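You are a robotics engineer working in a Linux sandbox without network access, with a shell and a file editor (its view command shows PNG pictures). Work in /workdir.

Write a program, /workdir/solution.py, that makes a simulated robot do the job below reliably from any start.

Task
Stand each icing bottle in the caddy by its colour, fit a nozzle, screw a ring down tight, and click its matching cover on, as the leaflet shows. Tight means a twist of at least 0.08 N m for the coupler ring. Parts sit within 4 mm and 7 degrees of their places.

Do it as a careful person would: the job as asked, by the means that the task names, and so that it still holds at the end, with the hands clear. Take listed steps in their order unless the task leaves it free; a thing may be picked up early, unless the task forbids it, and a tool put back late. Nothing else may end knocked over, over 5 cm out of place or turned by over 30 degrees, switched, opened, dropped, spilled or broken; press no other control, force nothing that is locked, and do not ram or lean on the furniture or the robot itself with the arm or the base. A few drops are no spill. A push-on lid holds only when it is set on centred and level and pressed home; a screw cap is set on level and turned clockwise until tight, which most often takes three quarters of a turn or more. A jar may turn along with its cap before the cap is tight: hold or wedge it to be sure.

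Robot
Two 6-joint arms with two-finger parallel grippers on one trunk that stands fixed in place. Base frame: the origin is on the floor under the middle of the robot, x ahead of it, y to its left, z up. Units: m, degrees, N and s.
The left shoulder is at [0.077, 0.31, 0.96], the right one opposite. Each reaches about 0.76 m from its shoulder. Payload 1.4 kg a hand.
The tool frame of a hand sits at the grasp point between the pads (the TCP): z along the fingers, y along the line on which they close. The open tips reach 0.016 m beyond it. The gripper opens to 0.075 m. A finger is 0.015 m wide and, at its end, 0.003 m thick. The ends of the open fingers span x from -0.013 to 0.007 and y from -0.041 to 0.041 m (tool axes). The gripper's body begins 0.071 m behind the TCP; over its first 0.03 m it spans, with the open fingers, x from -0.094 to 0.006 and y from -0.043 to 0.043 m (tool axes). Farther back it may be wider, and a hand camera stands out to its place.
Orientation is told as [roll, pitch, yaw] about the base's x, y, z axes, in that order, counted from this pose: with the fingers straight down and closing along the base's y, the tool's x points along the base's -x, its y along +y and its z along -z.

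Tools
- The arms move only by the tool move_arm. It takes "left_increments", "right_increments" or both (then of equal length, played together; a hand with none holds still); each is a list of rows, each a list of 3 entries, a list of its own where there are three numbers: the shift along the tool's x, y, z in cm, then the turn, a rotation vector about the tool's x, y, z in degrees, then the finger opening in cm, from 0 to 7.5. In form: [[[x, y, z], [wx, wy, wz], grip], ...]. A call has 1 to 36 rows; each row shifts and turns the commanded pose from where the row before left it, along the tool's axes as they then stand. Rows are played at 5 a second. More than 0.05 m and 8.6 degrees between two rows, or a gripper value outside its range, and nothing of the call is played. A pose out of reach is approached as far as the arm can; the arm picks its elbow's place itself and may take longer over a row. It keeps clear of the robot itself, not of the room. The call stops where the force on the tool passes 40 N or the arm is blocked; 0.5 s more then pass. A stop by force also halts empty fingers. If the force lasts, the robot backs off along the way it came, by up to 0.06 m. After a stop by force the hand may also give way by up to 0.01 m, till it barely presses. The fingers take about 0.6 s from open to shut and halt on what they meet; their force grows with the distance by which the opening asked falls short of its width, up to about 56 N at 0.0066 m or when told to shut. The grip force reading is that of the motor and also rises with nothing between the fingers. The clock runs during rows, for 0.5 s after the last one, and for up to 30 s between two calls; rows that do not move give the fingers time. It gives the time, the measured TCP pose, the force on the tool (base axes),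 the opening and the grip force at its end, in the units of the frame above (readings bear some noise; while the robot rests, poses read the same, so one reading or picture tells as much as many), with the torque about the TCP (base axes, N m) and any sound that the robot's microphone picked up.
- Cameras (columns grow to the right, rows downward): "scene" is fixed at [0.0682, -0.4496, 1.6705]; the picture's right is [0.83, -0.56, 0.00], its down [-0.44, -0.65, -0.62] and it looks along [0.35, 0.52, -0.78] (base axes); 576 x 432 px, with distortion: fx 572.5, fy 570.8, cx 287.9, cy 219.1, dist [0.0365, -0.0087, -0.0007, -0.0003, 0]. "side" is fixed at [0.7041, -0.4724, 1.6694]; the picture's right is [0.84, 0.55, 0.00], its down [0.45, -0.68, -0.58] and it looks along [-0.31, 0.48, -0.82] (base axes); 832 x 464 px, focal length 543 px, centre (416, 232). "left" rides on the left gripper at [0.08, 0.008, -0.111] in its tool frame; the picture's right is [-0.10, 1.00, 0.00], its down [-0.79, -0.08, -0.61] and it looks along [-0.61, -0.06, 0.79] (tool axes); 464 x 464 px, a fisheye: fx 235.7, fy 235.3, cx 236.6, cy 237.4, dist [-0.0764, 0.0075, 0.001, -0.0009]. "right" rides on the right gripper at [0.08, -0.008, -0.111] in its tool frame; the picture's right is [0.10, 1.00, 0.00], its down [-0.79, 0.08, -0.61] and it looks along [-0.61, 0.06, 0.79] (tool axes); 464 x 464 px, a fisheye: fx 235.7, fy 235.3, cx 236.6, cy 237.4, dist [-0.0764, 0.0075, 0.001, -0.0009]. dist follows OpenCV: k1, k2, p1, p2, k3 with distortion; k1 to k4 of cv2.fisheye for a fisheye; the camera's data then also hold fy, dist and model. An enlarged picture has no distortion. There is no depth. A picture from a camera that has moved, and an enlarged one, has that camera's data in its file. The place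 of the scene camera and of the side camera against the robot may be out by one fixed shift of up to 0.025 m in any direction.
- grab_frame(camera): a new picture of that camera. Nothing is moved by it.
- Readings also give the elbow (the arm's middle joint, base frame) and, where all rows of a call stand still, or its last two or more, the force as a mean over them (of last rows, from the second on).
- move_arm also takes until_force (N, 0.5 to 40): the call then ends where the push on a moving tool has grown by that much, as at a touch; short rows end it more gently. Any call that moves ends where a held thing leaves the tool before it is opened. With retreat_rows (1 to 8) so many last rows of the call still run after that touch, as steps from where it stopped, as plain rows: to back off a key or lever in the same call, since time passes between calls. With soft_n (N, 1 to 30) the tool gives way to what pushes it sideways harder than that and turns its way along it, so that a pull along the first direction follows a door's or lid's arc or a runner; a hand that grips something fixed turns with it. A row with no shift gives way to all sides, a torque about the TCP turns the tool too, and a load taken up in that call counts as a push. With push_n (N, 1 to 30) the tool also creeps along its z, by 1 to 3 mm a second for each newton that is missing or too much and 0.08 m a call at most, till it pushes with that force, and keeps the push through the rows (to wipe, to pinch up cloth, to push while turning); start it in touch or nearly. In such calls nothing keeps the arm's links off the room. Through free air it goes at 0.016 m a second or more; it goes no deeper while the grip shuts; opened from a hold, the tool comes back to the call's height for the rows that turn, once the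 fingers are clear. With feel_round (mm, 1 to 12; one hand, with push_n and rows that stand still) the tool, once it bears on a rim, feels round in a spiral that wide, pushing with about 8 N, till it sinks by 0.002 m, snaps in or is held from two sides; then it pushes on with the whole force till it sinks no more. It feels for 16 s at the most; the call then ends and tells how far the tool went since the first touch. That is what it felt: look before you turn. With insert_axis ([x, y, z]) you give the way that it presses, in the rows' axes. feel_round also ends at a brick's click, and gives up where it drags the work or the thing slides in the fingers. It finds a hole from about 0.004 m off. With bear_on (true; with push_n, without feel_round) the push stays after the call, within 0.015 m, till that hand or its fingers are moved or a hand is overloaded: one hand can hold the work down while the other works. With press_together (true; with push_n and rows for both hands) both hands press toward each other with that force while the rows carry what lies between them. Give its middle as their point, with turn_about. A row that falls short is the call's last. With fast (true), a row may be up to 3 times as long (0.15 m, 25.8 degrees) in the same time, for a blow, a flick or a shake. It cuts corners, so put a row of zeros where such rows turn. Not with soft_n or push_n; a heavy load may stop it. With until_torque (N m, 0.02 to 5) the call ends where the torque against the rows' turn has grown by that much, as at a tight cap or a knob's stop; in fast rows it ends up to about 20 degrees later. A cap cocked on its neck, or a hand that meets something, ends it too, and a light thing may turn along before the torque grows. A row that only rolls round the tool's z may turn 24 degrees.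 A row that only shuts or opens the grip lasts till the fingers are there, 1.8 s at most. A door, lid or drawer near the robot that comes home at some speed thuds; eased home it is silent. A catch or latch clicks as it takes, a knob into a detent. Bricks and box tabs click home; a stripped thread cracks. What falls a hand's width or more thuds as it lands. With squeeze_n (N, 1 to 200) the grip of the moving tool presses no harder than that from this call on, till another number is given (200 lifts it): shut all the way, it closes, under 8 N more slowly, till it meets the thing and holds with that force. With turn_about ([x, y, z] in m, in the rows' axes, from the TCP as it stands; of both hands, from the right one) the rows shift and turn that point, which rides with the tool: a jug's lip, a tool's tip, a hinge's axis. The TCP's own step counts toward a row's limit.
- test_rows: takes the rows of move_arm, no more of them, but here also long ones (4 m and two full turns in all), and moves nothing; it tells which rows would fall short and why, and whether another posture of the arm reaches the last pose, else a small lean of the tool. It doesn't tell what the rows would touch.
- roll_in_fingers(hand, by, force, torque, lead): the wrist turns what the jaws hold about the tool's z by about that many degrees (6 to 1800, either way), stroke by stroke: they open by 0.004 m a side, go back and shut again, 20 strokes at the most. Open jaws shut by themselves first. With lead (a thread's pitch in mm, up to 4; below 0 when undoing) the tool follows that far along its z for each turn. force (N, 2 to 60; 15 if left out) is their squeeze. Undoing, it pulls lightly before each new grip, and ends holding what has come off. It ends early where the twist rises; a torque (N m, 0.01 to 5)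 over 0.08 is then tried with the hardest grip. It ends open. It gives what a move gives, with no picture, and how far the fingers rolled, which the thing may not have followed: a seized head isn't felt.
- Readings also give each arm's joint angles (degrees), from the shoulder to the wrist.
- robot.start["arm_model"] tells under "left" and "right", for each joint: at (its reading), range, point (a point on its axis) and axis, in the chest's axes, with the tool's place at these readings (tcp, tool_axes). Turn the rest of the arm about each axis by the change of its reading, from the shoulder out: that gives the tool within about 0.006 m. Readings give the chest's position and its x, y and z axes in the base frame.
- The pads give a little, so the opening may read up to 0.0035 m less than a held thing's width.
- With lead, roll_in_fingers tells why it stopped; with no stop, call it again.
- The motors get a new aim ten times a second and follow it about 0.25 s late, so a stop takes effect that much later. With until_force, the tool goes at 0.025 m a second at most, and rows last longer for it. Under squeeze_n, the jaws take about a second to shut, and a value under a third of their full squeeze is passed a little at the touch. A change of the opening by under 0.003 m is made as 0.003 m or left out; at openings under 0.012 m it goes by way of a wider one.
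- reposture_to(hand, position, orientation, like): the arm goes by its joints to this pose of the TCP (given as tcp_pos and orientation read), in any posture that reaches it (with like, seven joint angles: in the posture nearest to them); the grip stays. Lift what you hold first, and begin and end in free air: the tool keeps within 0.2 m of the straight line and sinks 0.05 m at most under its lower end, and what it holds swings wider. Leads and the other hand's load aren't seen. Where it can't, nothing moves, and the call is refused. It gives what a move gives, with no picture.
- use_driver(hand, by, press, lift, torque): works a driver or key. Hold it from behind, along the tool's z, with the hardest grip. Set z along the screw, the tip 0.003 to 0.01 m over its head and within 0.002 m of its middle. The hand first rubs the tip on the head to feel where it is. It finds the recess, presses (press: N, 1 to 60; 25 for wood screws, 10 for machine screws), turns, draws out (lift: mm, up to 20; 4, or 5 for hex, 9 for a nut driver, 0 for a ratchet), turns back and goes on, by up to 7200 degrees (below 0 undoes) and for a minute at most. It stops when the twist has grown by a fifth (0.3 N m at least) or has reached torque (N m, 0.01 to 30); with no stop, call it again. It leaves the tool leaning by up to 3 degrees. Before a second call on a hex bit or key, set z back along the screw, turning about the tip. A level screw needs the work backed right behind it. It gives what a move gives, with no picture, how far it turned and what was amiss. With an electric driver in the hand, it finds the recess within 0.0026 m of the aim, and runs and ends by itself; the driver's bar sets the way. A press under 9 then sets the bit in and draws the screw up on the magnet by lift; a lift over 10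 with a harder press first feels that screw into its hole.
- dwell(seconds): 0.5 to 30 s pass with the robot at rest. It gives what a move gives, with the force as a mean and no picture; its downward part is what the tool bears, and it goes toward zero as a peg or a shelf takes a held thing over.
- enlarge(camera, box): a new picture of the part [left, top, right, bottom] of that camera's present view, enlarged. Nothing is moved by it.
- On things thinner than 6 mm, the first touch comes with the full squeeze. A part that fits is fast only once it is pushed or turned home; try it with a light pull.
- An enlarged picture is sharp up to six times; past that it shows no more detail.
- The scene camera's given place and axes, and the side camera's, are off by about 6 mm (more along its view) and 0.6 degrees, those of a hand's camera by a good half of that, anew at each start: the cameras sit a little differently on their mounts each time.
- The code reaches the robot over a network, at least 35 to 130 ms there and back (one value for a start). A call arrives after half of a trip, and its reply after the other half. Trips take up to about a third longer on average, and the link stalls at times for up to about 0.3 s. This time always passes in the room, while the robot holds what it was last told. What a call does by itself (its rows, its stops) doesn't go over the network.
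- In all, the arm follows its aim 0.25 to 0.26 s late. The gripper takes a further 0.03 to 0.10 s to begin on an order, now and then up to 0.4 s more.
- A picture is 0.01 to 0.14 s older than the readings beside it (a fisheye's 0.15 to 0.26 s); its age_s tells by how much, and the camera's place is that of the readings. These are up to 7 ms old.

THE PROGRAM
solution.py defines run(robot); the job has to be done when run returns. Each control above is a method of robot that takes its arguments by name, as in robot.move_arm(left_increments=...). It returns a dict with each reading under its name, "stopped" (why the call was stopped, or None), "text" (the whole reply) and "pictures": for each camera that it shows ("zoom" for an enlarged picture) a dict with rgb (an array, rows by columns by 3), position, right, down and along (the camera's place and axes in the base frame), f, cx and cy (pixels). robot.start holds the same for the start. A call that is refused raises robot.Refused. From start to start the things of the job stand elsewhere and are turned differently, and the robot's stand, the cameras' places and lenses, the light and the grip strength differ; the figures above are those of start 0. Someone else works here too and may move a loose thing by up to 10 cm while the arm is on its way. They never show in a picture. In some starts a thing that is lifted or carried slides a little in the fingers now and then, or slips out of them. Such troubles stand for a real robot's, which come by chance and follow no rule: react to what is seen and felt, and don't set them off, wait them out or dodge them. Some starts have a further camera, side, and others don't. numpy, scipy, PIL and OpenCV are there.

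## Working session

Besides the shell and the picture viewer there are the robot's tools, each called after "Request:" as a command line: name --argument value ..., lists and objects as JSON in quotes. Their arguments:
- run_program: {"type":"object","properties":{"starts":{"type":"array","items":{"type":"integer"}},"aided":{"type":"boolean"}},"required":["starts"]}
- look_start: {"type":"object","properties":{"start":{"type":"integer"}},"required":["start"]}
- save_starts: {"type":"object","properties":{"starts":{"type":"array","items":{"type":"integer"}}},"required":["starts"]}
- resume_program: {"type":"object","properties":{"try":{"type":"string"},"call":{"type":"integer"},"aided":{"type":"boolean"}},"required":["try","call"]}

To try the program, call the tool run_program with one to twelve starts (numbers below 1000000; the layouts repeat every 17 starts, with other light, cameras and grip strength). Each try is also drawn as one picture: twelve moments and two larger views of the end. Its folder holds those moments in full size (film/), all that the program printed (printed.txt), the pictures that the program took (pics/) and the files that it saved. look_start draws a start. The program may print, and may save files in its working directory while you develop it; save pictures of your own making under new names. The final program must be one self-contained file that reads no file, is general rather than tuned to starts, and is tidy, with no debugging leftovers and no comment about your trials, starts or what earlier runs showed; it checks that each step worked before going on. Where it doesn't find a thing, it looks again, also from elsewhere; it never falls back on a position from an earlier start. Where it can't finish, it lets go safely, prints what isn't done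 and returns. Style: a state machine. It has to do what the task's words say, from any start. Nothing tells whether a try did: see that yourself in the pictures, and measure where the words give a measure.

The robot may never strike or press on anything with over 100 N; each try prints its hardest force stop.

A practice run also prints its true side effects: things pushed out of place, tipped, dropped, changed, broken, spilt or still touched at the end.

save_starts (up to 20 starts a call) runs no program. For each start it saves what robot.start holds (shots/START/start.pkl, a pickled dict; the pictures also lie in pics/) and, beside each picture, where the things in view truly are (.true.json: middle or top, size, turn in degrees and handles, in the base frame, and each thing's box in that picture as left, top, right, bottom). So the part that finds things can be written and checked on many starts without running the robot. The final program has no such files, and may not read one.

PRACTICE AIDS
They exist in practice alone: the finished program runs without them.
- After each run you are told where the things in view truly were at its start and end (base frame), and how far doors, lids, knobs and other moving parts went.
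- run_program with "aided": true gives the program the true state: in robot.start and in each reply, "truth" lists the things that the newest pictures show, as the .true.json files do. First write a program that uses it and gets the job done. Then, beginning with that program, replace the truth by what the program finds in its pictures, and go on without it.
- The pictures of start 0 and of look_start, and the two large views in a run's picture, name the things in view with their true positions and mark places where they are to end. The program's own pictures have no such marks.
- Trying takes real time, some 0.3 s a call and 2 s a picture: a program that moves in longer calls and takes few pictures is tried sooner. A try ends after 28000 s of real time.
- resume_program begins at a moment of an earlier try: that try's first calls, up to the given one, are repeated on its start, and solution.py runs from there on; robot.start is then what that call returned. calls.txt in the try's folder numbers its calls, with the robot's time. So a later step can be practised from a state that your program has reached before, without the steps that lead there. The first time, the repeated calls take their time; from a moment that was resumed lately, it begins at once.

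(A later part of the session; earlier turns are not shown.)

```bash
cd /workdir && ls -la && wc -l src/* dev/* && ls runs | tail -20
```

```text
total 140
drwxr-xr-x 10 agent agent  4096 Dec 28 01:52 .
drwxr-xr-x 22 root  root   4096 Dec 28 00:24 ..
drwxr-xr-x  2 agent agent  4096 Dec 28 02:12 dev
drwxr-xr-x  2 agent agent  4096 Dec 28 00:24 pics
drwxr-xr-x 28 agent agent  4096 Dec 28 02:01 runs
drwxr-xr-x 19 agent agent  4096 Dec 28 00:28 shots
-rw-r--r--  1 agent agent 92541 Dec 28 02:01 solution.py
drwxr-xr-x  2 agent agent  4096 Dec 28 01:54 src
drwxr-xr-x  2 agent agent  4096 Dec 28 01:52 src_old_ctx1
drwxr-xr-x  3 agent agent  4096 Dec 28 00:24 start0
drwxr-xr-x  2 agent agent  4096 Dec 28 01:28 view
   173 src/a_base.py
   500 src/b_vision.py
   136 src/c_filter.py
   173 src/d_arm.py
   222 src/e_world.py
   226 src/f_plan.py
   444 src/g_job.py
     6 dev/build.py
    19 dev/cam0.py
    29 dev/chk1.py
   100 dev/debug.py
    24 dev/e1.py
    25 dev/e2.py
    21 dev/e3.py
    47 dev/edge0.py
    21 dev/fing1.py
    44 dev/fing2.py
    55 dev/fit1.py
     9 dev/fit2.py
    36 dev/fit3.py
    15 dev/fit4.py
    50 dev/fit5.py
    20 dev/k1.py
     3 dev/l.sh
    75 dev/lib0.py
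    12 dev/m.py
    17 dev/mont.py
    46 dev/o1.py
    31 dev/o2.py
    39 dev/o3.py
    36 dev/o4.py
    37 dev/p1.py
    42 dev/p2.py
    17 dev/p3.py
    41 dev/poses1.pkl
     8 dev/r.py
    19 dev/rect.py
     3 dev/s.sh
     1 dev/stop.py
    16 dev/summ.py
    21 dev/t1.py
    27 dev/top.py
    11 dev/v1.py
    58 dev/x.py
     0 dev/zpose.pkl
  2955 total
008_start1
009_start1
010_start1
011_start1
012_start1
013_start1
014_start1
015_start1
016_start0
016_start13
016_start2
016_start5
016_start6
016_start9
017_start0
017_start1
017_start13
017_start6
018_start13
018_start6
```

```bash
cd /workdir && cat src/a_base.py src/b_vision.py
```

```text
from collections import Counter

import cv2
import numpy as np
from scipy.spatial.transform import Rotation

MM = 1e-3
DEG = np.pi / 180
UP = np.array([0.0, 0.0, 1.0])
TABLE_Z = 0.740
TRAY_Z = 0.744
WORK_AREA = np.array([[0.08, -0.62], [0.84, 0.68]])
FINGERS_DOWN = np.diag([-1.0, 1.0, -1.0])
PINCH = np.array([-1, 0, 12]) * MM      # where the pads meet a part, in the tool frame


# ---------------------------------------------------------------- geometry

def rot(vector):
    return cv2.Rodrigues(np.asarray(vector, float))[0]


def rotvec(matrix):
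    return Rotation.from_matrix(matrix).as_rotvec()


def unit(v):
    v = np.asarray(v, float)
    return v / (np.linalg.norm(v, axis=-1, keepdims=True) + 1e-12)


def skew(v):
    return np.array([[0, -v[2], v[1]], [v[2], 0, -v[0]], [-v[1], v[0], 0]])


def mesh(*ranges):
    return np.stack(np.meshgrid(*ranges, indexing="ij"), -1).reshape(-1, len(ranges))


def evenly(count, most):
    """At most so many indices, spread evenly over count."""
    return np.linspace(0, count - 1, min(count, most)).astype(int)


def wrap(angle):
    return (angle + np.pi) % (2 * np.pi) - np.pi


def heading(v):
    return np.arctan2(v[1], v[0])


def flat(angle):
    return np.array([np.cos(angle), np.sin(angle), 0.0])


def angle_between(a, b):
    return np.arctan2(np.linalg.norm(np.cross(a, b)), a @ b)


def turn_onto(a, b):
    """The smallest rotation that takes direction a to direction b."""
    return rot(unit(np.cross(a, b)) * angle_between(a, b))


def attitude(yaw, tilt):
    """Tool axes with a level closing line and the fingers leaning out towards yaw."""
    return rot([0, 0, yaw]) @ rot([0, -tilt, 0]) @ FINGERS_DOWN


class Pose:
    """A rigid placement: origin p and axes R."""

    def __init__(self, p=(0, 0, 0), R=None):
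        self.p = np.array(p, float)
        self.R = np.eye(3) if R is None else np.array(R, float)

    def __matmul__(self, other):
        return Pose(self.p + self.R @ other.p, self.R @ other.R)

    def inverse(self):
        return Pose(-self.R.T @ self.p, self.R.T)

    def apply(self, points):
        return np.asarray(points) @ self.R.T + self.p

    def local(self, points):
        return (np.asarray(points) - self.p) @ self.R

    def shifted(self, shift):
        return Pose(self.p + shift, self.R)

    def nudged(self, twist):
        """Shifted by twist[:3] and turned about its own origin by twist[3:]."""
        return Pose(self.p + twist[:3], rot(twist[3:]) @ self.R)

    def turned(self, vector, centre):
        turn = rot(vector)
        return Pose(centre + turn @ (self.p - centre), turn @ self.R)

    def twist_to(self, other):
        return np.r_[other.p - self.p, rotvec(other.R @ self.R.T)]

    @property
    def axis(self):
        return self.R[:, 2]


def hand_at(pinch, axes):
    return Pose(pinch - axes @ PINCH, axes)


def twist_map(origin, point, axes=np.eye(3)):
    """Maps a twist about origin, given in those axes, to a base-axes twist about point."""
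    return np.block([[axes, -skew(point - origin) @ axes], [np.zeros((3, 3)), axes]])


class Chain:
    """One arm's kinematics, from the robot's own arm model."""

    JOINTS = [0, 1, 3, 4, 5, 6]
    LINK_MASS = np.array([0.1, 1.5, 1.0, 0.45, 0.4, 0.6])
    STIFFNESS = np.array([200.0, 200.0, 200.0, 40.0, 40.0, 40.0])

    def __init__(self, model, chest):
        pick = self.JOINTS
        self.points = np.array(model["point"])[pick] + chest
        self.axes = unit(np.array(model["axis"])[pick])
        self.zero = np.array(model["at"])[pick] * DEG
        self.low, self.high = np.array(model["range"])[pick].T * DEG
        self.tool = Pose(np.array(model["tcp"]) + chest,
                         Rotation.from_matrix(np.array(model["tool_axes"]).T).as_matrix())
        self.base = self.points[0]

    def forward(self, q):
        """The tool's pose, and each joint's point and axis."""
        R, t = np.eye(3), np.zeros(3)
        points, axes = np.empty((6, 3)), np.empty((6, 3))
        for i in range(6):
            points[i], axes[i] = R @ self.points[i] + t, R @ self.axes[i]
            R = R @ rot(self.axes[i] * (q[i] - self.zero[i]))
            t = points[i] - R @ self.points[i]
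        return Pose(t, R) @ self.tool, points, axes

    def solve(self, goal, q):
        """Joint angles near q that give this pose, or None."""
        q = np.array(q, float)
        for _ in range(25):
            tool, points, axes = self.forward(q)
            miss = tool.twist_to(goal)
            if np.abs(miss).max() < 2e-5:
                return q
            J = np.vstack([np.cross(axes, tool.p - points).T, axes.T])
            step = J.T @ np.linalg.solve(J @ J.T + 1e-5 * np.eye(6), miss)
            q += step * min(1.0, 0.5 / np.abs(step).max())
            q[2] = max(q[2], 16 * DEG)
        return None

    def margin(self, q):
        """How far the posture is from a joint's end or a stretched elbow."""
        if q is None:
            return -1.0
        return min((q - self.low).min(), (self.high - q).min(), q[2] - 26 * DEG)

    def jacobian(self, q, point):
        _, points, axes = self.forward(q)
        return np.vstack([np.cross(axes, point - points).T, axes.T])

    def weight_torque(self, q):
        tool, points, axes = self.forward(q)
        middles = (points + np.vstack([points[1:], tool.p])) / 2
        weights = -9.81 * self.LINK_MASS[:, None] * UP
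        return np.array([axes[i] @ np.cross(middles[i:] - points[i], weights[i:]).sum(0) for i in range(6)])


# ---------------------------------------------------------------- pictures

PINK, YELLOW, GREEN, BLUE, PALE, WOOD, OTHER = range(7)
COLOUR_NAMES = ("pink", "yellow", "green", "blue")


def colour_classes(rgb):
    hue, richness, level = np.moveaxis(cv2.cvtColor(rgb / 255, cv2.COLOR_RGB2HSV), -1, 0)
    return np.select([level < 0.06,
                      ((hue > 315) | (hue < 14)) & (richness > 0.28),
                      (hue > 38) & (hue < 65) & (richness > 0.62),
                      (hue >= 65) & (hue < 150) & (richness > 0.35),
                      (hue > 185) & (hue < 245) & (richness > 0.27),
                      richness < 0.35,
                      (hue >= 14) & (hue < 42)],
                     [OTHER, PINK, YELLOW, GREEN, BLUE, PALE, WOOD], OTHER)


class Picture:
    """One picture with its lens; points are given in the camera's own axes."""

    def __init__(self, data):
        self.rgb = data["rgb"]
        self.size = np.array(self.rgb.shape[1::-1])
        self.focal = np.array([data["f"], data.get("fy", data["f"])], float)
        self.centre = np.array([data["cx"], data["cy"]], float) - 0.5
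        self.lens = data.get("model")
        self.dist = np.array(data.get("dist", np.zeros(5)), float)
        axes = np.array([data["right"], data["down"], data["along"]], float).T
        self.given = Pose(data["position"], Rotation.from_matrix(axes).as_matrix())
        self.soft = cv2.GaussianBlur(self.rgb.astype(np.float32), (0, 0), 0.7 if self.lens else 1.0)
        self.classes = colour_classes(self.soft)

    def project(self, points):
        xy, z, k = points[..., :2], points[..., 2:], self.dist
        if self.lens == "fisheye":
            r = np.linalg.norm(xy, axis=-1, keepdims=True) + 1e-12
            a = np.minimum(np.arctan2(r, z), 1.5)
            u = xy / r * a * (1 + a**2 * (k[0] + a**2 * (k[1] + a**2 * (k[2] + a**2 * k[3]))))
        else:
            u = xy / np.maximum(z, 1e-3)
            r2 = np.minimum((u * u).sum(-1, keepdims=True), 2.0)
            u = u * (1 + r2 * (k[0] + r2 * k[1]))
        return u * self.focal + self.centre

    def rays(self, pixels):
        u = (np.asarray(pixels, float) - self.centre) / self.focal
        seen = np.linalg.norm(u, axis=-1, keepdims=True) + 1e-12
        a, k = seen, self.dist
        for _ in range(8):
            a = seen / (1 + a**2 * (k[0] + a**2 * k[1]))
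        if self.lens == "fisheye":
            return np.concatenate([u / seen * np.sin(a), np.cos(a)], -1)
        return unit(np.concatenate([u / seen * a, np.ones_like(a)], -1))

    def shows(self, pixels, border=3):
        inside = ((pixels > border) & (pixels < self.size - 1 - border)).all(-1)
        if self.lens == "fisheye":
            inside &= np.linalg.norm(pixels - self.centre, axis=-1) < self.size[0] / 2 - border
        return inside

    def sample(self, pixels):
        grid = np.asarray(pixels, np.float32).reshape(len(pixels), -1, 2)
        out = cv2.remap(self.soft, grid[..., 0], grid[..., 1], cv2.INTER_CUBIC, borderMode=cv2.BORDER_REPLICATE)
        return out.reshape(np.shape(pixels)[:-1] + (3,))

    def class_at(self, pixels):
        column, row = np.moveaxis(np.clip(np.rint(pixels), 0, self.size - 1).astype(int), -1, 0)
        return np.where(self.shows(pixels), self.classes[row, column], OTHER)


# ---------------------------------------------------------------- shapes

ANY, LIGHT, DARK, TINT = range(4)     # what marks an edge; LIGHT and DARK tell of its inner side


class Edges:
    """Points on a shape's visible edges, each with a tangent, a step to the inner side and a cue."""

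    def __init__(self, points, tangents, inward, cues):
        self.points, self.tangents, self.inward, self.cues = points, tangents, inward, cues

    @staticmethod
    def join(parts):
        return Edges(*(np.concatenate([getattr(e, name) for e in parts])
                       for name in ("points", "tangents", "inward", "cues")))

    @staticmethod
    def circle(centre, radius, cue, gap):
        a = np.linspace(0, 2 * np.pi, max(16, int(2 * np.pi * radius / gap)), endpoint=False)
        out = np.c_[np.cos(a), np.sin(a), 0 * a]
        return Edges(centre + radius * out, np.cross(UP, out), -out, np.full(len(a), cue))

    @staticmethod
    def line(a, b, inward, cue, gap):
        a, b = np.asarray(a, float), np.asarray(b, float)
        n = max(2, int(np.linalg.norm(b - a) / gap))
        share = (np.arange(n)[:, None] + 0.5) / n
        return Edges(a + share * (b - a), np.tile(unit(b - a), (n, 1)), np.tile(inward, (n, 1)), np.full(n, cue))

    def only(self, keep):
        return Edges(self.points[keep], self.tangents[keep], self.inward[keep], self.cues[keep])


class Lathe:
    """A round part about its z axis, with its foot at the origin. All figures are in mm.

    outline and bore are (radius, height) pairs; rims are (radius, height, cue) creases or colour
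    borders; walls are (radius, height, radius, height, cue) stretches that show as silhouettes;
    skin is the height at which its own colour shows; finest is the largest pixel at which it can be told;
    least is the share of its edge points that a picture has to bear out.
    """

    STEPS = np.r_[np.arange(1, 12), np.arange(12, 110, 2)] * MM

    def __init__(self, name, outline, rims, walls, skin, finest, least, bore=None):
        self.name, self.skin, self.finest, self.least = name, skin * MM, finest * MM, least
        self.outline = np.array(outline) * MM
        self.bore = None if bore is None else np.array(bore) * MM
        self.rims = [(r * MM, z * MM, cue) for r, z, cue in rims]
        self.walls = [(*(np.array(wall[:4]) * MM), wall[4]) for wall in walls]
        self.radius, self.height = self.outline.max(0)
        self.middle = UP * self.height / 2
        self.span = np.hypot(self.radius, self.height / 2)

    def hides(self, points, eye, grow):
        """Which points the part hides from the eye."""
        sight = unit(eye - points)
        ahead = np.maximum(((self.middle - points) * sight).sum(1) - self.span, 0)
        near = np.linalg.norm(np.cross(self.middle - points, sight), axis=1) < self.span + abs(grow)
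        way = points[near, None] + sight[near, None] * (ahead[near, None] + self.STEPS)[..., None]
        r, z = np.hypot(way[..., 0], way[..., 1]), way[..., 2]
        solid = (z > -grow) & (z < self.height + grow) & (r < self.radius_at(z) + grow)
        if self.bore is not None:
            solid &= r > np.interp(z, *self.bore.T[::-1]) - grow
        hidden = np.zeros(len(points), bool)
        hidden[near] = solid.any(1)
        return hidden

    def radius_at(self, height):
        return np.interp(height, *self.outline.T[::-1])

    def distance(self, points):
        r, z = np.hypot(points[..., 0], points[..., 1]), points[..., 2]
        heights = np.linspace(0, self.height, 25)
        out = np.maximum(r[..., None] - self.radius_at(heights), 0)
        return np.hypot(out, np.maximum(np.abs(z[..., None] - heights) - self.height / 48, 0)).min(-1)

    def skin_points(self, feet, axis, eye, aside=0.0):
        """Where parts standing on these feet show their own colour to the eye."""
        core = feet + self.skin * axis
        across = unit(np.cross(axis, eye - core))
        return core + self.radius_at(self.skin) * (np.cos(aside) * np.cross(across, axis) + np.sin(aside) * across)

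    def edges(self, eye, gap):
        parts = [Edges.circle(UP * z, r, cue, gap) for r, z, cue in self.rims]
        for r0, z0, r1, z1, cue in self.walls:
            cosine = (r0 + (r0 - r1) / (z1 - z0) * (z0 - eye[2])) / (np.hypot(*eye[:2]) + 1e-9)
            if abs(cosine) < 0.97:
                for side in (1, -1):
                    out = flat(heading(eye) + side * np.arccos(cosine))
                    parts.append(Edges.line(out * r0 + UP * z0, out * r1 + UP * z1, -out, cue, gap))
        edges = Edges.join(parts)
        return edges.only(~self.hides(edges.points, eye, -0.15 * MM))


def box_hides(points, eye, normals, offsets):
    """Which points the convex solid {normals . x <= offsets} hides from the eye."""
    start = offsets - normals @ eye
    pace = (points - eye) @ normals.T
    with np.errstate(divide="ignore", invalid="ignore"):
        share = start / pace
    enter = np.where(pace < 0, share, 0).max(1)
    leave = np.where(pace >= 0, share, 1).min(1)
    return enter < np.minimum(leave, 1)


class Block:
    """A convex solid, given by its faces' outward NORMALS and their OFFSETS from the origin."""

    NORMALS = OFFSETS = None
    finest, least = 3 * MM, 0.55

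    def hides(self, points, eye, grow):
        return box_hides(points, eye, self.NORMALS, self.OFFSETS + grow)

    def distance(self, points):
        return (points @ self.NORMALS.T - self.OFFSETS).max(-1)


class Leaflet(Block):
    """The leaflet on its stand, with the middle of its lower edge at the origin, leaning towards +x."""

    HALF, LEAN, HEIGHT = 0.215, 35 * DEG, 0.27
    NORMALS = np.array([[-np.cos(LEAN), 0, np.sin(LEAN)], [1, 0, 0], [0, 1, 0], [0, -1, 0], [0, 0, 1]])
    OFFSETS = np.array([0, 0.2, HALF, HALF, HEIGHT])
    name, middle, span = "leaflet", np.zeros(3), HALF

    def edges(self, eye, gap):
        slope, half = np.array([np.sin(self.LEAN), 0, np.cos(self.LEAN)]), np.array([0, self.HALF, 0])
        sides = [Edges.line(k * half, k * half + 0.05 * slope, -k * unit(half), LIGHT, gap) for k in (1, -1)]
        return Edges.join(sides + [Edges.line(-half, half, slope, LIGHT, 3 * gap)])
< truncated lines 378-390 >
... OFFSETS = np.r_[np.repeat(HALF, 2), HEIGHT]
    name, middle, span = "caddy", UP * HEIGHT, 0.14

    def frame(self, centre, half, trim, cue, gap):
        lines = []
        for k in range(4):
            out, along = flat(k * np.pi / 2), flat((k + 1) * np.pi / 2)
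            middle, reach = centre + out * half[k % 2], along * (half[1 - k % 2] - trim)
            lines.append(Edges.line(middle - reach, middle + reach, -out, cue, gap))
        return lines

    def edges(self, eye, gap):
        gap *= 2
        parts = self.frame(self.middle, self.HALF, 6 * MM, ANY, gap * 1.5)
        for tag in self.TAGS:
            parts.append(Edges.circle(tag * [1, 0, 1], self.HOLE_RADIUS, ANY, gap))
            parts += self.frame(tag, self.TAG_HALF, MM, TINT, gap * 0.7)
        return Edges.join(parts)


class Fingers:
    """The gripper as its own camera sees it, in the tool frame."""

    OUTER = np.array([[6, 3.4, 13], [6, 5.7, 0], [6, 7.5, -10], [6, 15.7, -30], [6, 23.9, -50]]) * MM
    INNER = np.array([[-8.2, 0.1, 12], [-18.5, 0.1, 0], [-34.5, 1.6, -15], [-46.8, 2.3, -30]]) * MM
    name, middle, span = "fingers", np.zeros(3), 0.07

    def __init__(self, opening):
        self.half = opening / 2

    def hides(self, points, eye, grow):
        hidden = box_hides(points, eye, np.array([[1, 0, 0], [0, 1, 0], [0, -1, 0], [0, 0, 1.0]]),
                           np.array([10, 28, 28, -56]) * MM + [grow, self.half, self.half, grow])
        for side in (1, -1):
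            normals = np.array([[1, 0, 0], [0, 0, 1], [0, -side, 0], [0, side, 0.33], [-1, 0, 0.97]])
            offsets = np.array([6.5 * MM, 16 * MM, -self.half, self.half + 7.5 * MM, 19.5 * MM])
            hidden |= box_hides(points, eye, normals, offsets + grow)
        return hidden

    def edges(self, eye, gap):
        parts = []
        for side in (1, -1):
            for corners, inward in ((self.OUTER, [0, -side, 0]), (self.INNER, [1, 0, 0])):
                corners = corners * [1, side, 1] + [0, side * self.half, 0]
                parts += [Edges.line(a, b, inward, ANY, gap) for a, b in zip(corners, corners[1:])]
        return Edges.join(parts)


BOTTLE = Lathe(
    "bottle", skin=30, finest=2.4, least=0.6,
    outline=[(19, 0), (19, 64), (17.5, 66.7), (10.5, 71.5), (10.5, 84), (7.4, 84.1), (5.6, 94)],
    rims=[(19, 57, TINT), (4.5, 94, TINT), (18.7, 0.6, ANY)],
    walls=[(19, 3, 19, 55, ANY)])
NOZZLE = Lathe(
    "nozzle", skin=14, finest=0.9, least=0.42,
    outline=[(10, 0), (10, 1), (8.5, 1.1), (8.5, 11.5), (2.9, 32)],
    rims=[(10, 1, ANY), (8.55, 1.2, DARK), (2.9, 32, LIGHT), (2.1, 32, DARK)],
    walls=[(7.7, 14.4, 3.1, 31, ANY)])
RING = Lathe(
    "ring", skin=9, finest=1.0, least=0.6,
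    outline=[(14.5, 0), (14.5, 14.5), (13.8, 14.6), (13.8, 16)],
    bore=[(12, 0), (12, 14), (9.1, 14.1), (9.1, 16)],
    rims=[(9.1, 16, DARK), (14.45, 0, ANY), (13.8, 16, LIGHT)],
    walls=[(14.55, 1, 14.55, 14, ANY)])
COVER = Lathe(
    "cover", skin=11, finest=1.0, least=0.55,
    outline=[(8.5, 0), (8.5, 17.5), (7.8, 19.2), (6, 20)],
    rims=[(8.45, 0, TINT), (7.9, 19.1, TINT)],
    walls=[(8.5, 1, 8.5, 17, TINT)])
CADDY, LEAFLET = Caddy(), Leaflet()


# ---------------------------------------------------------------- fitting shapes to pictures

def edge_strength(step, colour, cues):
    """How well a colour step towards the inner side fits each cue, relative to the brightness there."""
    level = np.linalg.norm(colour, axis=-1) + 25
    light = (step * unit(colour)).sum(-1)
    tint = np.sqrt(np.maximum((step * step).sum(-1) - light**2, 0))
    cues = cues.reshape((-1,) + (1,) * (light.ndim - 1))
    light = np.select([cues == LIGHT, cues == DARK, cues == TINT],
                      [np.maximum(light, 0), np.maximum(-light, 0), 0.3 * np.abs(light)], np.abs(light))
    return np.hypot(light, tint * np.where((cues == LIGHT) | (cues == DARK), light > 0, 2.5)) / level


class View:
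    """A picture together with its camera's pose and the solids that may block the sight."""

    def __init__(self, picture, camera, blockers=()):
        self.picture, self.camera, self.blockers = picture, camera, blockers

    def project(self, points):
        return self.picture.project(self.camera.local(points))

    def pixel_size(self, point):
        return np.linalg.norm(point - self.camera.p) / self.picture.focal[0]

    def clear(self, points):
        """Which points lie in the picture with nothing before them."""
        keep = self.picture.shows(self.project(points))
        grow = 0.6 * MM + 1.5 * self.pixel_size(points.mean(0))
        for shape, pose in self.blockers:
            if keep.any():
                keep[keep] = ~shape.hides(pose.local(points[keep]), pose.local(self.camera.p), grow)
        return keep

    def outline(self, shape, pose, spacing=3.0):
        """Visible edge points with their pixels, inward normals and cues, and the share not hidden."""
        gap = max(spacing * self.pixel_size(pose.apply(shape.middle)), 0.5 * MM)
        edges = shape.edges(pose.local(self.camera.p), gap)
        keep = self.clear(pose.apply(edges.points))
        edges = edges.only(keep)
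        points = pose.apply(edges.points)
        pixels = self.project(points)
        along = unit(self.project(points + 1e-4 * edges.tangents @ pose.R.T) - pixels)
        normals = along[:, ::-1] * [-1, 1]
        inner = self.project(points + 1e-4 * edges.inward @ pose.R.T) - pixels
        normals *= np.where((inner * normals).sum(1) < 0, -1, 1)[:, None]
        return points, pixels, normals, edges.cues, keep.mean()

    def nearest_edges(self, pixels, normals, cues, reach):
        """The distance along each normal to the likeliest edge, and that edge's strength."""
        steps = np.arange(-reach - 1, reach + 1.01, 0.5)
        line = pixels[:, None] + normals[:, None] * steps[:, None]
        side = normals[:, None, ::-1] * [-1, 1]
        colours = sum(self.picture.sample(line + k * side) for k in (-1, 0, 1)) / 3
        change = colours[:, 2:] - colours[:, :-2]
        strength = edge_strength(change, (colours[:, 2:] + colours[:, :-2]) / 2, cues)
        peak = (strength[:, 1:-1] >= strength[:, 2:]) & (strength[:, 1:-1] > strength[:, :-2])
        appeal = np.where(peak, np.sqrt(strength[:, 1:-1]), 0) * np.exp(-0.7 * (steps[2:-2] / reach) ** 2)
        rows, best = np.arange(len(pixels)), appeal.argmax(1) + 1
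        found = np.where(appeal.max(1) > 0, strength[rows, best], 0)
        size = np.linalg.norm(change, axis=2)
        best = np.clip(best + np.stack([size[rows, best + k] for k in (-1, 0, 1)]).argmax(0) - 1, 1, len(steps) - 4)
        a, b, c = (size[rows, best + k] for k in (-1, 0, 1))
        fine = np.clip(0.5 * (a - c) / np.minimum(a - 2 * b + c, -1e-6), -1, 1)
        return steps[best + 1] + 0.5 * fine, found

    def contrast(self, places, normals, cues, step):
        """How well an outline matches the picture; places holds, for each edge point, a row of pixels."""
        across = normals[:, None] * max(0.7, step * 0.6)
        inner, outer = self.picture.sample(places + across), self.picture.sample(places - across)
        strength = edge_strength(inner - outer, (inner + outer) / 2, cues)
        return (self.picture.shows(places) * strength / (strength + 0.12)).mean(0)

    def match(self, shape, pose, shifts, step):
        """How well the shape matches the picture at each of these shifts from the pose."""
        points, _, normals, cues, share = self.outline(shape, pose)
        if len(points) < 12 or share < 0.35:
            return np.zeros(len(shifts))
        keep = evenly(len(points), 60)
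        return self.contrast(self.project(points[keep, None] + shifts), normals[keep], cues[keep], step)

    def hits(self, pixels, height):
        """Where the rays through these pixels meet that level, as far as that is in the work area."""
        rays = self.picture.rays(pixels[self.picture.shows(pixels)]) @ self.camera.R.T
        points = self.camera.p + rays * (height - self.camera.p[2]) / np.minimum(rays[:, 2:], -1e-3)
        return points[((points[:, :2] > WORK_AREA[0]) & (points[:, :2] < WORK_AREA[1])).all(1)]

    def class_at(self, points):
        return self.picture.class_at(self.project(points))

    def colour_of(self, shape, pose):
        """The colour class that most of the part's skin shows, or None if there is no such class."""
        points = shape.skin_points(pose.p, pose.axis, self.camera.p, np.linspace(-0.9, 0.9, 9)[:, None])
        counts = np.bincount(self.class_at(points[self.clear(points)]), minlength=OTHER + 1)
        return int(counts.argmax()) if counts.max() >= max(2, 0.6 * counts.sum()) else None

    def rough_twist(self, shape, pose, spread):
        """The likeliest twist that slides the shape's outline onto its best match in the picture."""
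        points, pixels, normals, cues, _ = self.outline(shape, pose)
        if len(points) < 12:
            return np.zeros(6)
        anchor = points.mean(0)
        lens = self.slopes(anchor[None])[0] @ twist_map(pose.apply(shape.middle), anchor)[:3]
        doubt = lens @ spread @ lens.T + np.eye(2)
        reach = min(3.5 * np.sqrt(np.linalg.eigvalsh(doubt)[-1]), 90.0)
        step = max(1.0, reach / 30)
        shifts, keep = mesh(*[np.arange(-reach, reach + 1e-6, step)] * 2), evenly(len(points), 160)
        match = self.contrast(pixels[keep, None] + shifts, normals[keep], cues[keep], step)
        shift = shifts[np.argmax(match - 0.004 * ((shifts @ np.linalg.inv(doubt)) * shifts).sum(1))]
        return spread @ lens.T @ np.linalg.solve(doubt, shift)

    def fit(self, shape, pose, spread, guess=None):
        """Fits the shape's pose to the picture, given the covariance of the twist about its middle."""
        centre = pose.apply(shape.middle)
        start, to_foot = Pose(centre, pose.R), Pose(-shape.middle)
        twist = start.twist_to(guess @ Pose(shape.middle)) if guess else self.rough_twist(shape, pose, spread)
        scale = 1.0 if self.picture.lens else max(1.3, 0.4 * MM / self.pixel_size(centre))
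        for reach in np.array([4, 3.5, 3, 2, 2, 1.5]) * scale:
            now = start.nudged(twist)
            points, pixels, normals, cues, share = self.outline(shape, now @ to_foot)
            if len(points) < 12:
                return None
            misses, strength = self.nearest_edges(pixels, normals, cues, reach)
            pull = np.einsum("ni,nij->nj", normals, self.slopes(points))
            J = np.c_[pull, np.cross(points - now.p, pull)]
            wanted = misses + J @ twist
            trust = np.clip((strength - 0.012) / 0.04, 0, 1) / (0.6 * scale) ** 2
            for _ in range(4):
                left = wanted - J @ twist
                weights = trust / (1 + (left / (0.3 * reach)) ** 2) ** 2
                info, evidence = J.T @ (J * weights[:, None]), J.T @ (weights * wanted)
                twist = spread @ np.linalg.solve(np.eye(6) + info @ spread, evidence)
        agree = (np.abs(wanted - J @ twist) < 0.6 * scale) & (strength > 0.025)
        return Fit(start.nudged(twist) @ to_foot, twist, info, evidence, agree.mean(), share, len(points))

    def slopes(self, points):
        """Pixels moved per metre that the points move along each base axis."""
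        pixels = self.project(points)
        return np.stack([(self.project(points + 1e-5 * e) - pixels) / 1e-5 for e in np.eye(3)], -1)


class Fit:
    """A fitted pose, with what the picture tells of its twist and how many edge points agree."""

    def __init__(self, pose, twist, info, evidence, quality, share, count):
        self.pose, self.twist, self.info, self.evidence = pose, twist, info, evidence
        self.quality, self.share, self.count = quality, share, count


# ---------------------------------------------------------------- finding things

def best_apart(found, gap, count):
    """The best of these (score, pose, middle) finds whose middles lie apart."""
    kept = []
    for score, pose, middle in sorted(found, key=lambda find: -find[0]):
        if score > 0.2 and len(kept) < count and all(np.linalg.norm(middle - m) > gap for _, m in kept):
            kept.append((pose, middle))
    return [pose for pose, _ in kept]


def sweep_part(view, shape, stances, classes):
    """Likely poses of a part that rests in one of these stances (poses over the origin)."""
    step = 1.4 if view.picture.lens else 2.5
    pixels = mesh(*[np.arange(0, size, step) for size in view.picture.size])
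    found = []
    for stance in stances:
        middle = stance.apply(shape.middle)
        feet = view.hits(pixels, middle[2]) - middle + stance.p
        feet = feet[np.isin(view.class_at(shape.skin_points(feet, stance.axis, view.camera.p)), classes)]
        tiles, tile_of = np.unique(np.rint(feet[:, :2] / 0.04) @ [1000, 1], return_inverse=True)
        for tile in range(len(tiles)):
            some = feet[tile_of == tile]
            centre = some.mean(0)
            if len(some) > 3 and view.pixel_size(centre) < max(shape.finest, 1.8 * MM):
                scores = view.match(shape, Pose(centre, stance.R), some - centre, step)
                pose = Pose(some[scores.argmax()], stance.R)
                found.append((scores.max(), pose, pose.apply(shape.middle)))
    return best_apart(found, shape.radius, 14)


def sweep_caddy(view):
    """Likely poses of the caddy, from the colours of its tags."""
    pixels = mesh(*[np.arange(0, size, 2.0) for size in view.picture.size])
    spots = view.hits(pixels, TABLE_Z + CADDY.HEIGHT)
    classes = view.class_at(spots)
    tinted = [spots[classes == colour] for colour in range(4)]
    tinted = [some[evenly(len(some), 1200)] for some in tinted]
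    found = []
    for yaw in np.arange(0, 360, 3) * DEG:
        R = rot(yaw * UP)
        tags = CADDY.TAGS @ R.T
        feet = np.vstack([some - tag for some, tag in zip(tinted, tags)])
        feet = feet[(view.class_at(feet[:, None] + tags) == np.arange(4)).sum(1) >= 3]
        tiles, tile_of = np.unique(np.rint(feet[:, :2] / 0.06) @ [1000, 1], return_inverse=True)
        for tile in range(len(tiles)):
            centre = feet[tile_of == tile].mean(0)
            shifts = mesh(np.arange(-24, 25, 2), np.arange(-20, 21, 2), [0]) * MM @ R.T
            scores = view.match(CADDY, Pose(centre, R), shifts, 2.5)
            found.append((scores.max(), Pose(centre + shifts[scores.argmax()], R), centre + tags[0]))
    return best_apart(found, 0.02, 4)


def sweep_leaflet(view, caddy):
    """Likely poses of the leaflet, which stands behind the caddy."""
    centre = caddy.p + [0.12, 0.04, 0]
    shifts = mesh(np.arange(-90, 110, 4), np.arange(-160, 160, 4), [0]) * MM
    found = []
    for yaw in np.arange(-12, 12.1, 1.5) * DEG:
        scores = view.match(LEAFLET, Pose(centre, rot(yaw * UP)), shifts, 3)
        pose = Pose(centre + shifts[scores.argmax()], rot(yaw * UP))
        found.append((scores.max(), pose, pose.p))
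    return best_apart(found, 0.01, 2)
```

```bash
cd /workdir && sed -n 198,222p src/b_vision.py; cat src/c_filter.py src/d_arm.py
```

```text
    OFFSETS = np.array([0, 0.2, HALF, HALF, HEIGHT])
    name, middle, span = "leaflet", np.zeros(3), HALF

    def edges(self, eye, gap):
        slope, half = np.array([np.sin(self.LEAN), 0, np.cos(self.LEAN)]), np.array([0, self.HALF, 0])
        sides = [Edges.line(k * half, k * half + 0.05 * slope, -k * unit(half), LIGHT, gap) for k in (1, -1)]
        return Edges.join(sides + [Edges.line(-half, half, slope, LIGHT, 3 * gap)])


class Caddy(Block):
    """The wooden block, with its foot's middle at the origin and its holes along x, pink to blue."""

    HALF = np.array([133, 40]) * MM
    HEIGHT, FLOOR = 28 * MM, 8 * MM
    HOLES = (np.arange(4) - 1.5) * 66 * MM
    HOLE_RADIUS = 21 * MM
    TAG_Y, TAG_HALF = -31 * MM, np.array([18, 6]) * MM
    TAGS = np.c_[HOLES, [TAG_Y] * 4, [HEIGHT] * 4]
    NORMALS = np.array([[1, 0, 0], [-1, 0, 0], [0, 1, 0], [0, -1, 0], [0, 0, 1.0]])
    OFFSETS = np.r_[np.repeat(HALF, 2), HEIGHT]
    name, middle, span = "caddy", UP * HEIGHT, 0.14

    def frame(self, centre, half, trim, cue, gap):
        lines = []
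        for k in range(4):


# ---------------------------------------------------------------- what is known of the arms and things

def sigmas(across, up, lean, spin):
    """Standard deviations of a twist, from mm and degrees."""
    return np.array([across * MM, across * MM, up * MM, lean * DEG, lean * DEG, spin * DEG])


class Belief:
    """One Kalman filter over the arms' errors and the poses of the things."""

    def __init__(self):
        self.x, self.P = np.zeros(0), np.zeros((0, 0))

    def add(self, doubt):
        where = slice(len(self.x), len(self.x) + len(doubt))
        self.x, self.P = np.pad(self.x, (0, len(doubt))), np.pad(self.P, (0, len(doubt)))
        self.loosen(where, np.diag(doubt))
        return where

    def loosen(self, where, root, keep=1.0):
        """Keeps that share of what is known of these states and adds the covariance root @ root.T."""
        self.x[where] *= keep
        self.P[where, :] *= keep
        self.P[:, where] *= keep
        self.P[where, where] += root @ root.T

    def blank(self):
        return np.zeros((6, len(self.x)))

    def update(self, H, fit, floor):
        gain = self.P @ H.T @ np.linalg.inv(np.eye(6) + fit.info @ (H @ self.P @ H.T + floor))
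        self.x += gain @ fit.evidence
        self.P -= gain @ fit.info @ H @ self.P
        self.P = (self.P + self.P.T) / 2


class Thing:
    """A thing with an estimated pose, relative to its holder (an arm or another thing) if it has one."""

    def __init__(self, belief, shape, colour=None):
        self.belief, self.shape, self.colour = belief, shape, colour
        self.where = belief.add(np.zeros(6))
        self.anchor = self.holder = self.last_place = None
        self.fast = False

    def __str__(self):
        return self.shape.name if self.colour is None else f"{COLOUR_NAMES[self.colour]} {self.shape.name}"

    @property
    def known(self):
        return self.anchor is not None and (not isinstance(self.holder, Thing) or self.holder.known)

    @property
    def in_hand(self):
        return self.holder is not None and not isinstance(self.holder, Thing)

    @property
    def own(self):
        return self.anchor.nudged(self.belief.x[self.where])

    @property
    def pose(self):
        return self.holder.pose @ self.own if self.holder else self.own

    @property
    def middle(self):
        return self.pose.apply(self.shape.middle)

    def root(self, doubt):
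        """A square root of the covariance for that doubt; a thing in the hand pivots about the pinch."""
        return twist_map(PINCH if self.in_hand else self.anchor.p, self.anchor.p) * doubt

    def put(self, own, doubt, holder=None):
        self.anchor, self.holder = own, holder
        self.belief.loosen(self.where, self.root(doubt), keep=0.0)

    def loosen(self, doubt):
        self.belief.loosen(self.where, self.root(doubt))

    def lose(self):
        self.last_place = self.pose.p
        self.anchor = self.holder = None
        self.fast = False

    def sensitivity(self, point):
        """How the state moves the thing, as a twist about that point."""
        H = self.holder.sensitivity(point) if self.holder else self.belief.blank()
        H[:, self.where] = twist_map(self.pose.p, point, self.holder.pose.R if self.holder else np.eye(3))
        return H


class Calibration:
    """Where one arm's tool and camera truly are, for given readings."""

    STRAY = sigmas(0.6, 0.6, 0.25, 0.25)

    def __init__(self, belief, chain, mount):
        self.belief, self.chain, self.mount = belief, chain, mount
        self.stand = belief.add(sigmas(6, 6, 1.0, 1.0))
        self.offsets = belief.add(np.array([1.0, 1.0, 1.0, 2.5, 2.0, 2.0]) * DEG)
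        self.sag = belief.add(np.array([0.001, 0.1, 0.15, 1.0, 1.0, 0.001]) * DEG)
        self.seat = belief.add(sigmas(2.8, 2.8, 0.35, 0.35))
        self.stray = belief.add(self.STRAY)

    def moved(self, change):
        """What the model does not explain is forgotten as the posture changes."""
        keep = np.exp(-np.linalg.norm(change) / 0.8 - 0.01)
        self.belief.loosen(self.stray, np.diag(self.STRAY) * np.sqrt(1 - keep**2), keep)

    def bend(self, q):
        return self.belief.x[self.offsets] + self.belief.x[self.sag] * self.chain.weight_torque(q)

    def true(self, read, q):
        x, chain = self.belief.x, self.chain
        tool = chain.forward(q + self.bend(q))[0] @ chain.forward(q)[0].inverse() @ read
        return tool.turned(x[self.stand][3:], chain.base).shifted(x[self.stand][:3]).nudged(x[self.stray])

    def posture(self, goal, q):
        """The joint readings, near q, at which the tool is truly at the goal; None if there are none."""
        x = self.belief.x
        plain = goal.nudged(-x[self.stray]).shifted(-x[self.stand][:3]).turned(-x[self.stand][3:], self.chain.base)
        bent = self.chain.solve(plain, q)
        return None if bent is None else bent - self.bend(bent - x[self.offsets])

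    def camera(self, tool):
        return tool @ self.mount.nudged(self.belief.x[self.seat])

    def sensitivity(self, tool, q, point):
        H, J = self.belief.blank(), self.chain.jacobian(q, point)
        H[:, self.stand] = twist_map(self.chain.base, point)
        H[:, self.offsets] = J
        H[:, self.sag] = J * self.chain.weight_torque(q)
        H[:, self.stray] = twist_map(tool.p, point)
        return H


# ---------------------------------------------------------------- one arm

class Trouble(Exception):
    """A step did not work; the state machine decides what to do about it."""


class Link:
    """The robot, its latest readings and what it has heard."""

    def __init__(self, robot):
        self.robot, self.state = robot, robot.start
        self.arms, self.heard = [], ""

    def call(self, control, **arguments):
        try:
            reply = getattr(self.robot, control)(**arguments)
        except self.robot.Refused as refusal:
            raise Trouble(f"{control} was refused: {refusal}")
        self.heard += str(reply.get("heard", ""))
        if "left_tcp_pos" in reply:
            self.state = reply
            for arm in self.arms:
                arm.refresh()
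        return reply


class Arm:
    """Moves one hand to true poses and looks through its camera.

    Rows are steps of a commanded pose that cannot be read, so the arm keeps its own reckoning of it. In free
    air that reckoning is drawn towards the reading, which also makes up for what the soft joints leave over.
    """

    CATCH_UP = 0.65

    def __init__(self, link, belief, side):
        self.link, self.side = link, side
        start = link.state
        self.chain = Chain(start["arm_model"][side], np.array(start["chest position"]))
        self.lens = Picture(start["pictures"][side])
        self.q = self.joints()
        self.command = self.read = self.reading()
        self.grip = min(self.opening, 0.075)
        self.model = Calibration(belief, self.chain, self.read.inverse() @ self.lens.given)
        link.arms.append(self)

    def value(self, name):
        return np.array(self.link.state[f"{self.side}_{name}"], float)

    def joints(self):
        return self.value("joint angles")[Chain.JOINTS] * DEG

    def reading(self):
        turn = Rotation.from_euler("xyz", self.value("orientation"), degrees=True).as_matrix()
        return Pose(self.value("tcp_pos"), turn @ FINGERS_DOWN)

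    def refresh(self):
        self.model.moved(self.joints() - self.q)
        self.q, self.read = self.joints(), self.reading()

    @property
    def opening(self):
        return float(self.value("opening"))

    @property
    def pose(self):
        return self.model.true(self.read, self.q)

    @property
    def camera(self):
        return self.model.camera(self.pose)

    def sensitivity(self, point):
        return self.model.sensitivity(self.pose, self.q, point)

    def camera_sensitivity(self, point):
        H = self.sensitivity(point)
        H[:, self.model.seat] = twist_map(self.camera.p, point, self.pose.R)
        return H

    def bearing(self, point):
        return heading(point - self.chain.base)

    def range(self, point):
        return np.linalg.norm((point - self.chain.base)[:2])

    def posture(self, goal):
        seed = np.r_[self.q[0] + wrap(self.bearing(goal.p) - self.bearing(self.read.p)) / self.chain.axes[0, 2],
                     np.array([30, 90, 50, 90, 0]) * DEG]
        return self.model.posture(goal, seed)

    def margin(self, goal):
        """How far that pose is within reach, as an angle; the camera has to stay off the arm's own post."""
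        lens = goal.apply(self.model.mount.p)
        outward = (lens - self.chain.base) @ flat(self.bearing(goal.p))
        if outward < (0.16 if lens[2] < 0.89 else 0.085) or self.range(goal.p) > 0.72:
            return -1.0
        return self.chain.margin(self.posture(goal))

    def readings_for(self, goals):
        """The readings at which the tool is truly at these poses."""
        postures = [self.posture(goal) for goal in [self.pose, *goals]]
        if any(q is None for q in postures):
            raise Trouble(f"a pose is out of the {self.side} arm's reach")
        now, *others = (self.chain.forward(q)[0] for q in postures)
        return [other @ now.inverse() @ self.read for other in others]

    def rows(self, path, step, turn):
        """Rows that take the commanded pose along a path."""
        rows, here = [], self.command
        for goal in path:
            twist = here.twist_to(goal)
            count = int(max(np.linalg.norm(twist[:3]) / step, np.linalg.norm(twist[3:]) / turn)) + 1
            for _ in range(count):
                rows.append([(here.R.T @ twist[:3] / count * 100).tolist(),
                             (here.R.T @ twist[3:] / count / DEG).tolist(), self.grip * 100])
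                here = here.nudged(twist / count)
        return rows

    def play(self, path, step=0.035, turn=8 * DEG, rest=0, **options):
        """Takes the commanded pose along a path. Returns why that was cut short, or None."""
        rows = self.rows(path, step, turn) + [[[0, 0, 0], [0, 0, 0], self.grip * 100]] * rest
        for first in range(0, len(rows), 36):
            reply = self.link.call("move_arm", **{f"{self.side}_increments": rows[first:first + 36]}, **options)
            if reply["stopped"] or "out of reach" in reply["text"]:
                self.command = self.read
                return reply["stopped"] or "out of reach"
        self.command = path[-1] if path else self.command
        return None

    @property
    def blocked(self):
        """Whether something holds the hand up."""
        return (self.read.p - self.command.p)[2] > 2.2 * MM and self.value("force")[2] > 5.0

    def go(self, *goals, **pace):
        """Moves through true poses. Returns False if something holds the hand up at the end."""
        stop = self.play(self.readings_for(goals), **pace)
        if stop:
            raise Trouble(f"the {self.side} arm stopped: {stop}")
        if self.blocked:
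            return False
        self.command = self.command.nudged(self.CATCH_UP * self.command.twist_to(self.read))
        return True

    def pressing(self, read, force):
        """The command at which the soft joints, standing at that reading, press straight down at the pinch."""
        q = self.chain.solve(read, self.q)
        if q is None:
            raise Trouble(f"a pose is out of the {self.side} arm's reach")
        J = self.chain.jacobian(q, read.p)
        load = np.r_[-force * UP, np.cross(read.R @ PINCH, -force * UP)]
        return read.nudged(J @ (J.T @ load / self.chain.STIFFNESS))

    def set_grip(self, opening, **options):
        self.grip = opening
        self.play([], rest=2, **options)

    def photograph(self, point=None, radius=None):
        """A whole picture, or an enlarged one of a ball round that point."""
        if point is None:
            data = self.link.call("grab_frame", camera=self.side)["pictures"][self.side]
        else:
            local = self.camera.local(point)
            half = np.clip(radius / np.linalg.norm(local) * self.lens.focal[0], 36, 110)
            middle = np.clip(self.lens.project(local), half, self.lens.size - half)
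            box = [int(v) for v in np.r_[middle - half, middle + half]]
            data = self.link.call("enlarge", camera=self.side, box=box)["pictures"]["zoom"]
        picture = Picture(data)
        self.read = picture.given @ self.model.mount.inverse()
        return picture
```

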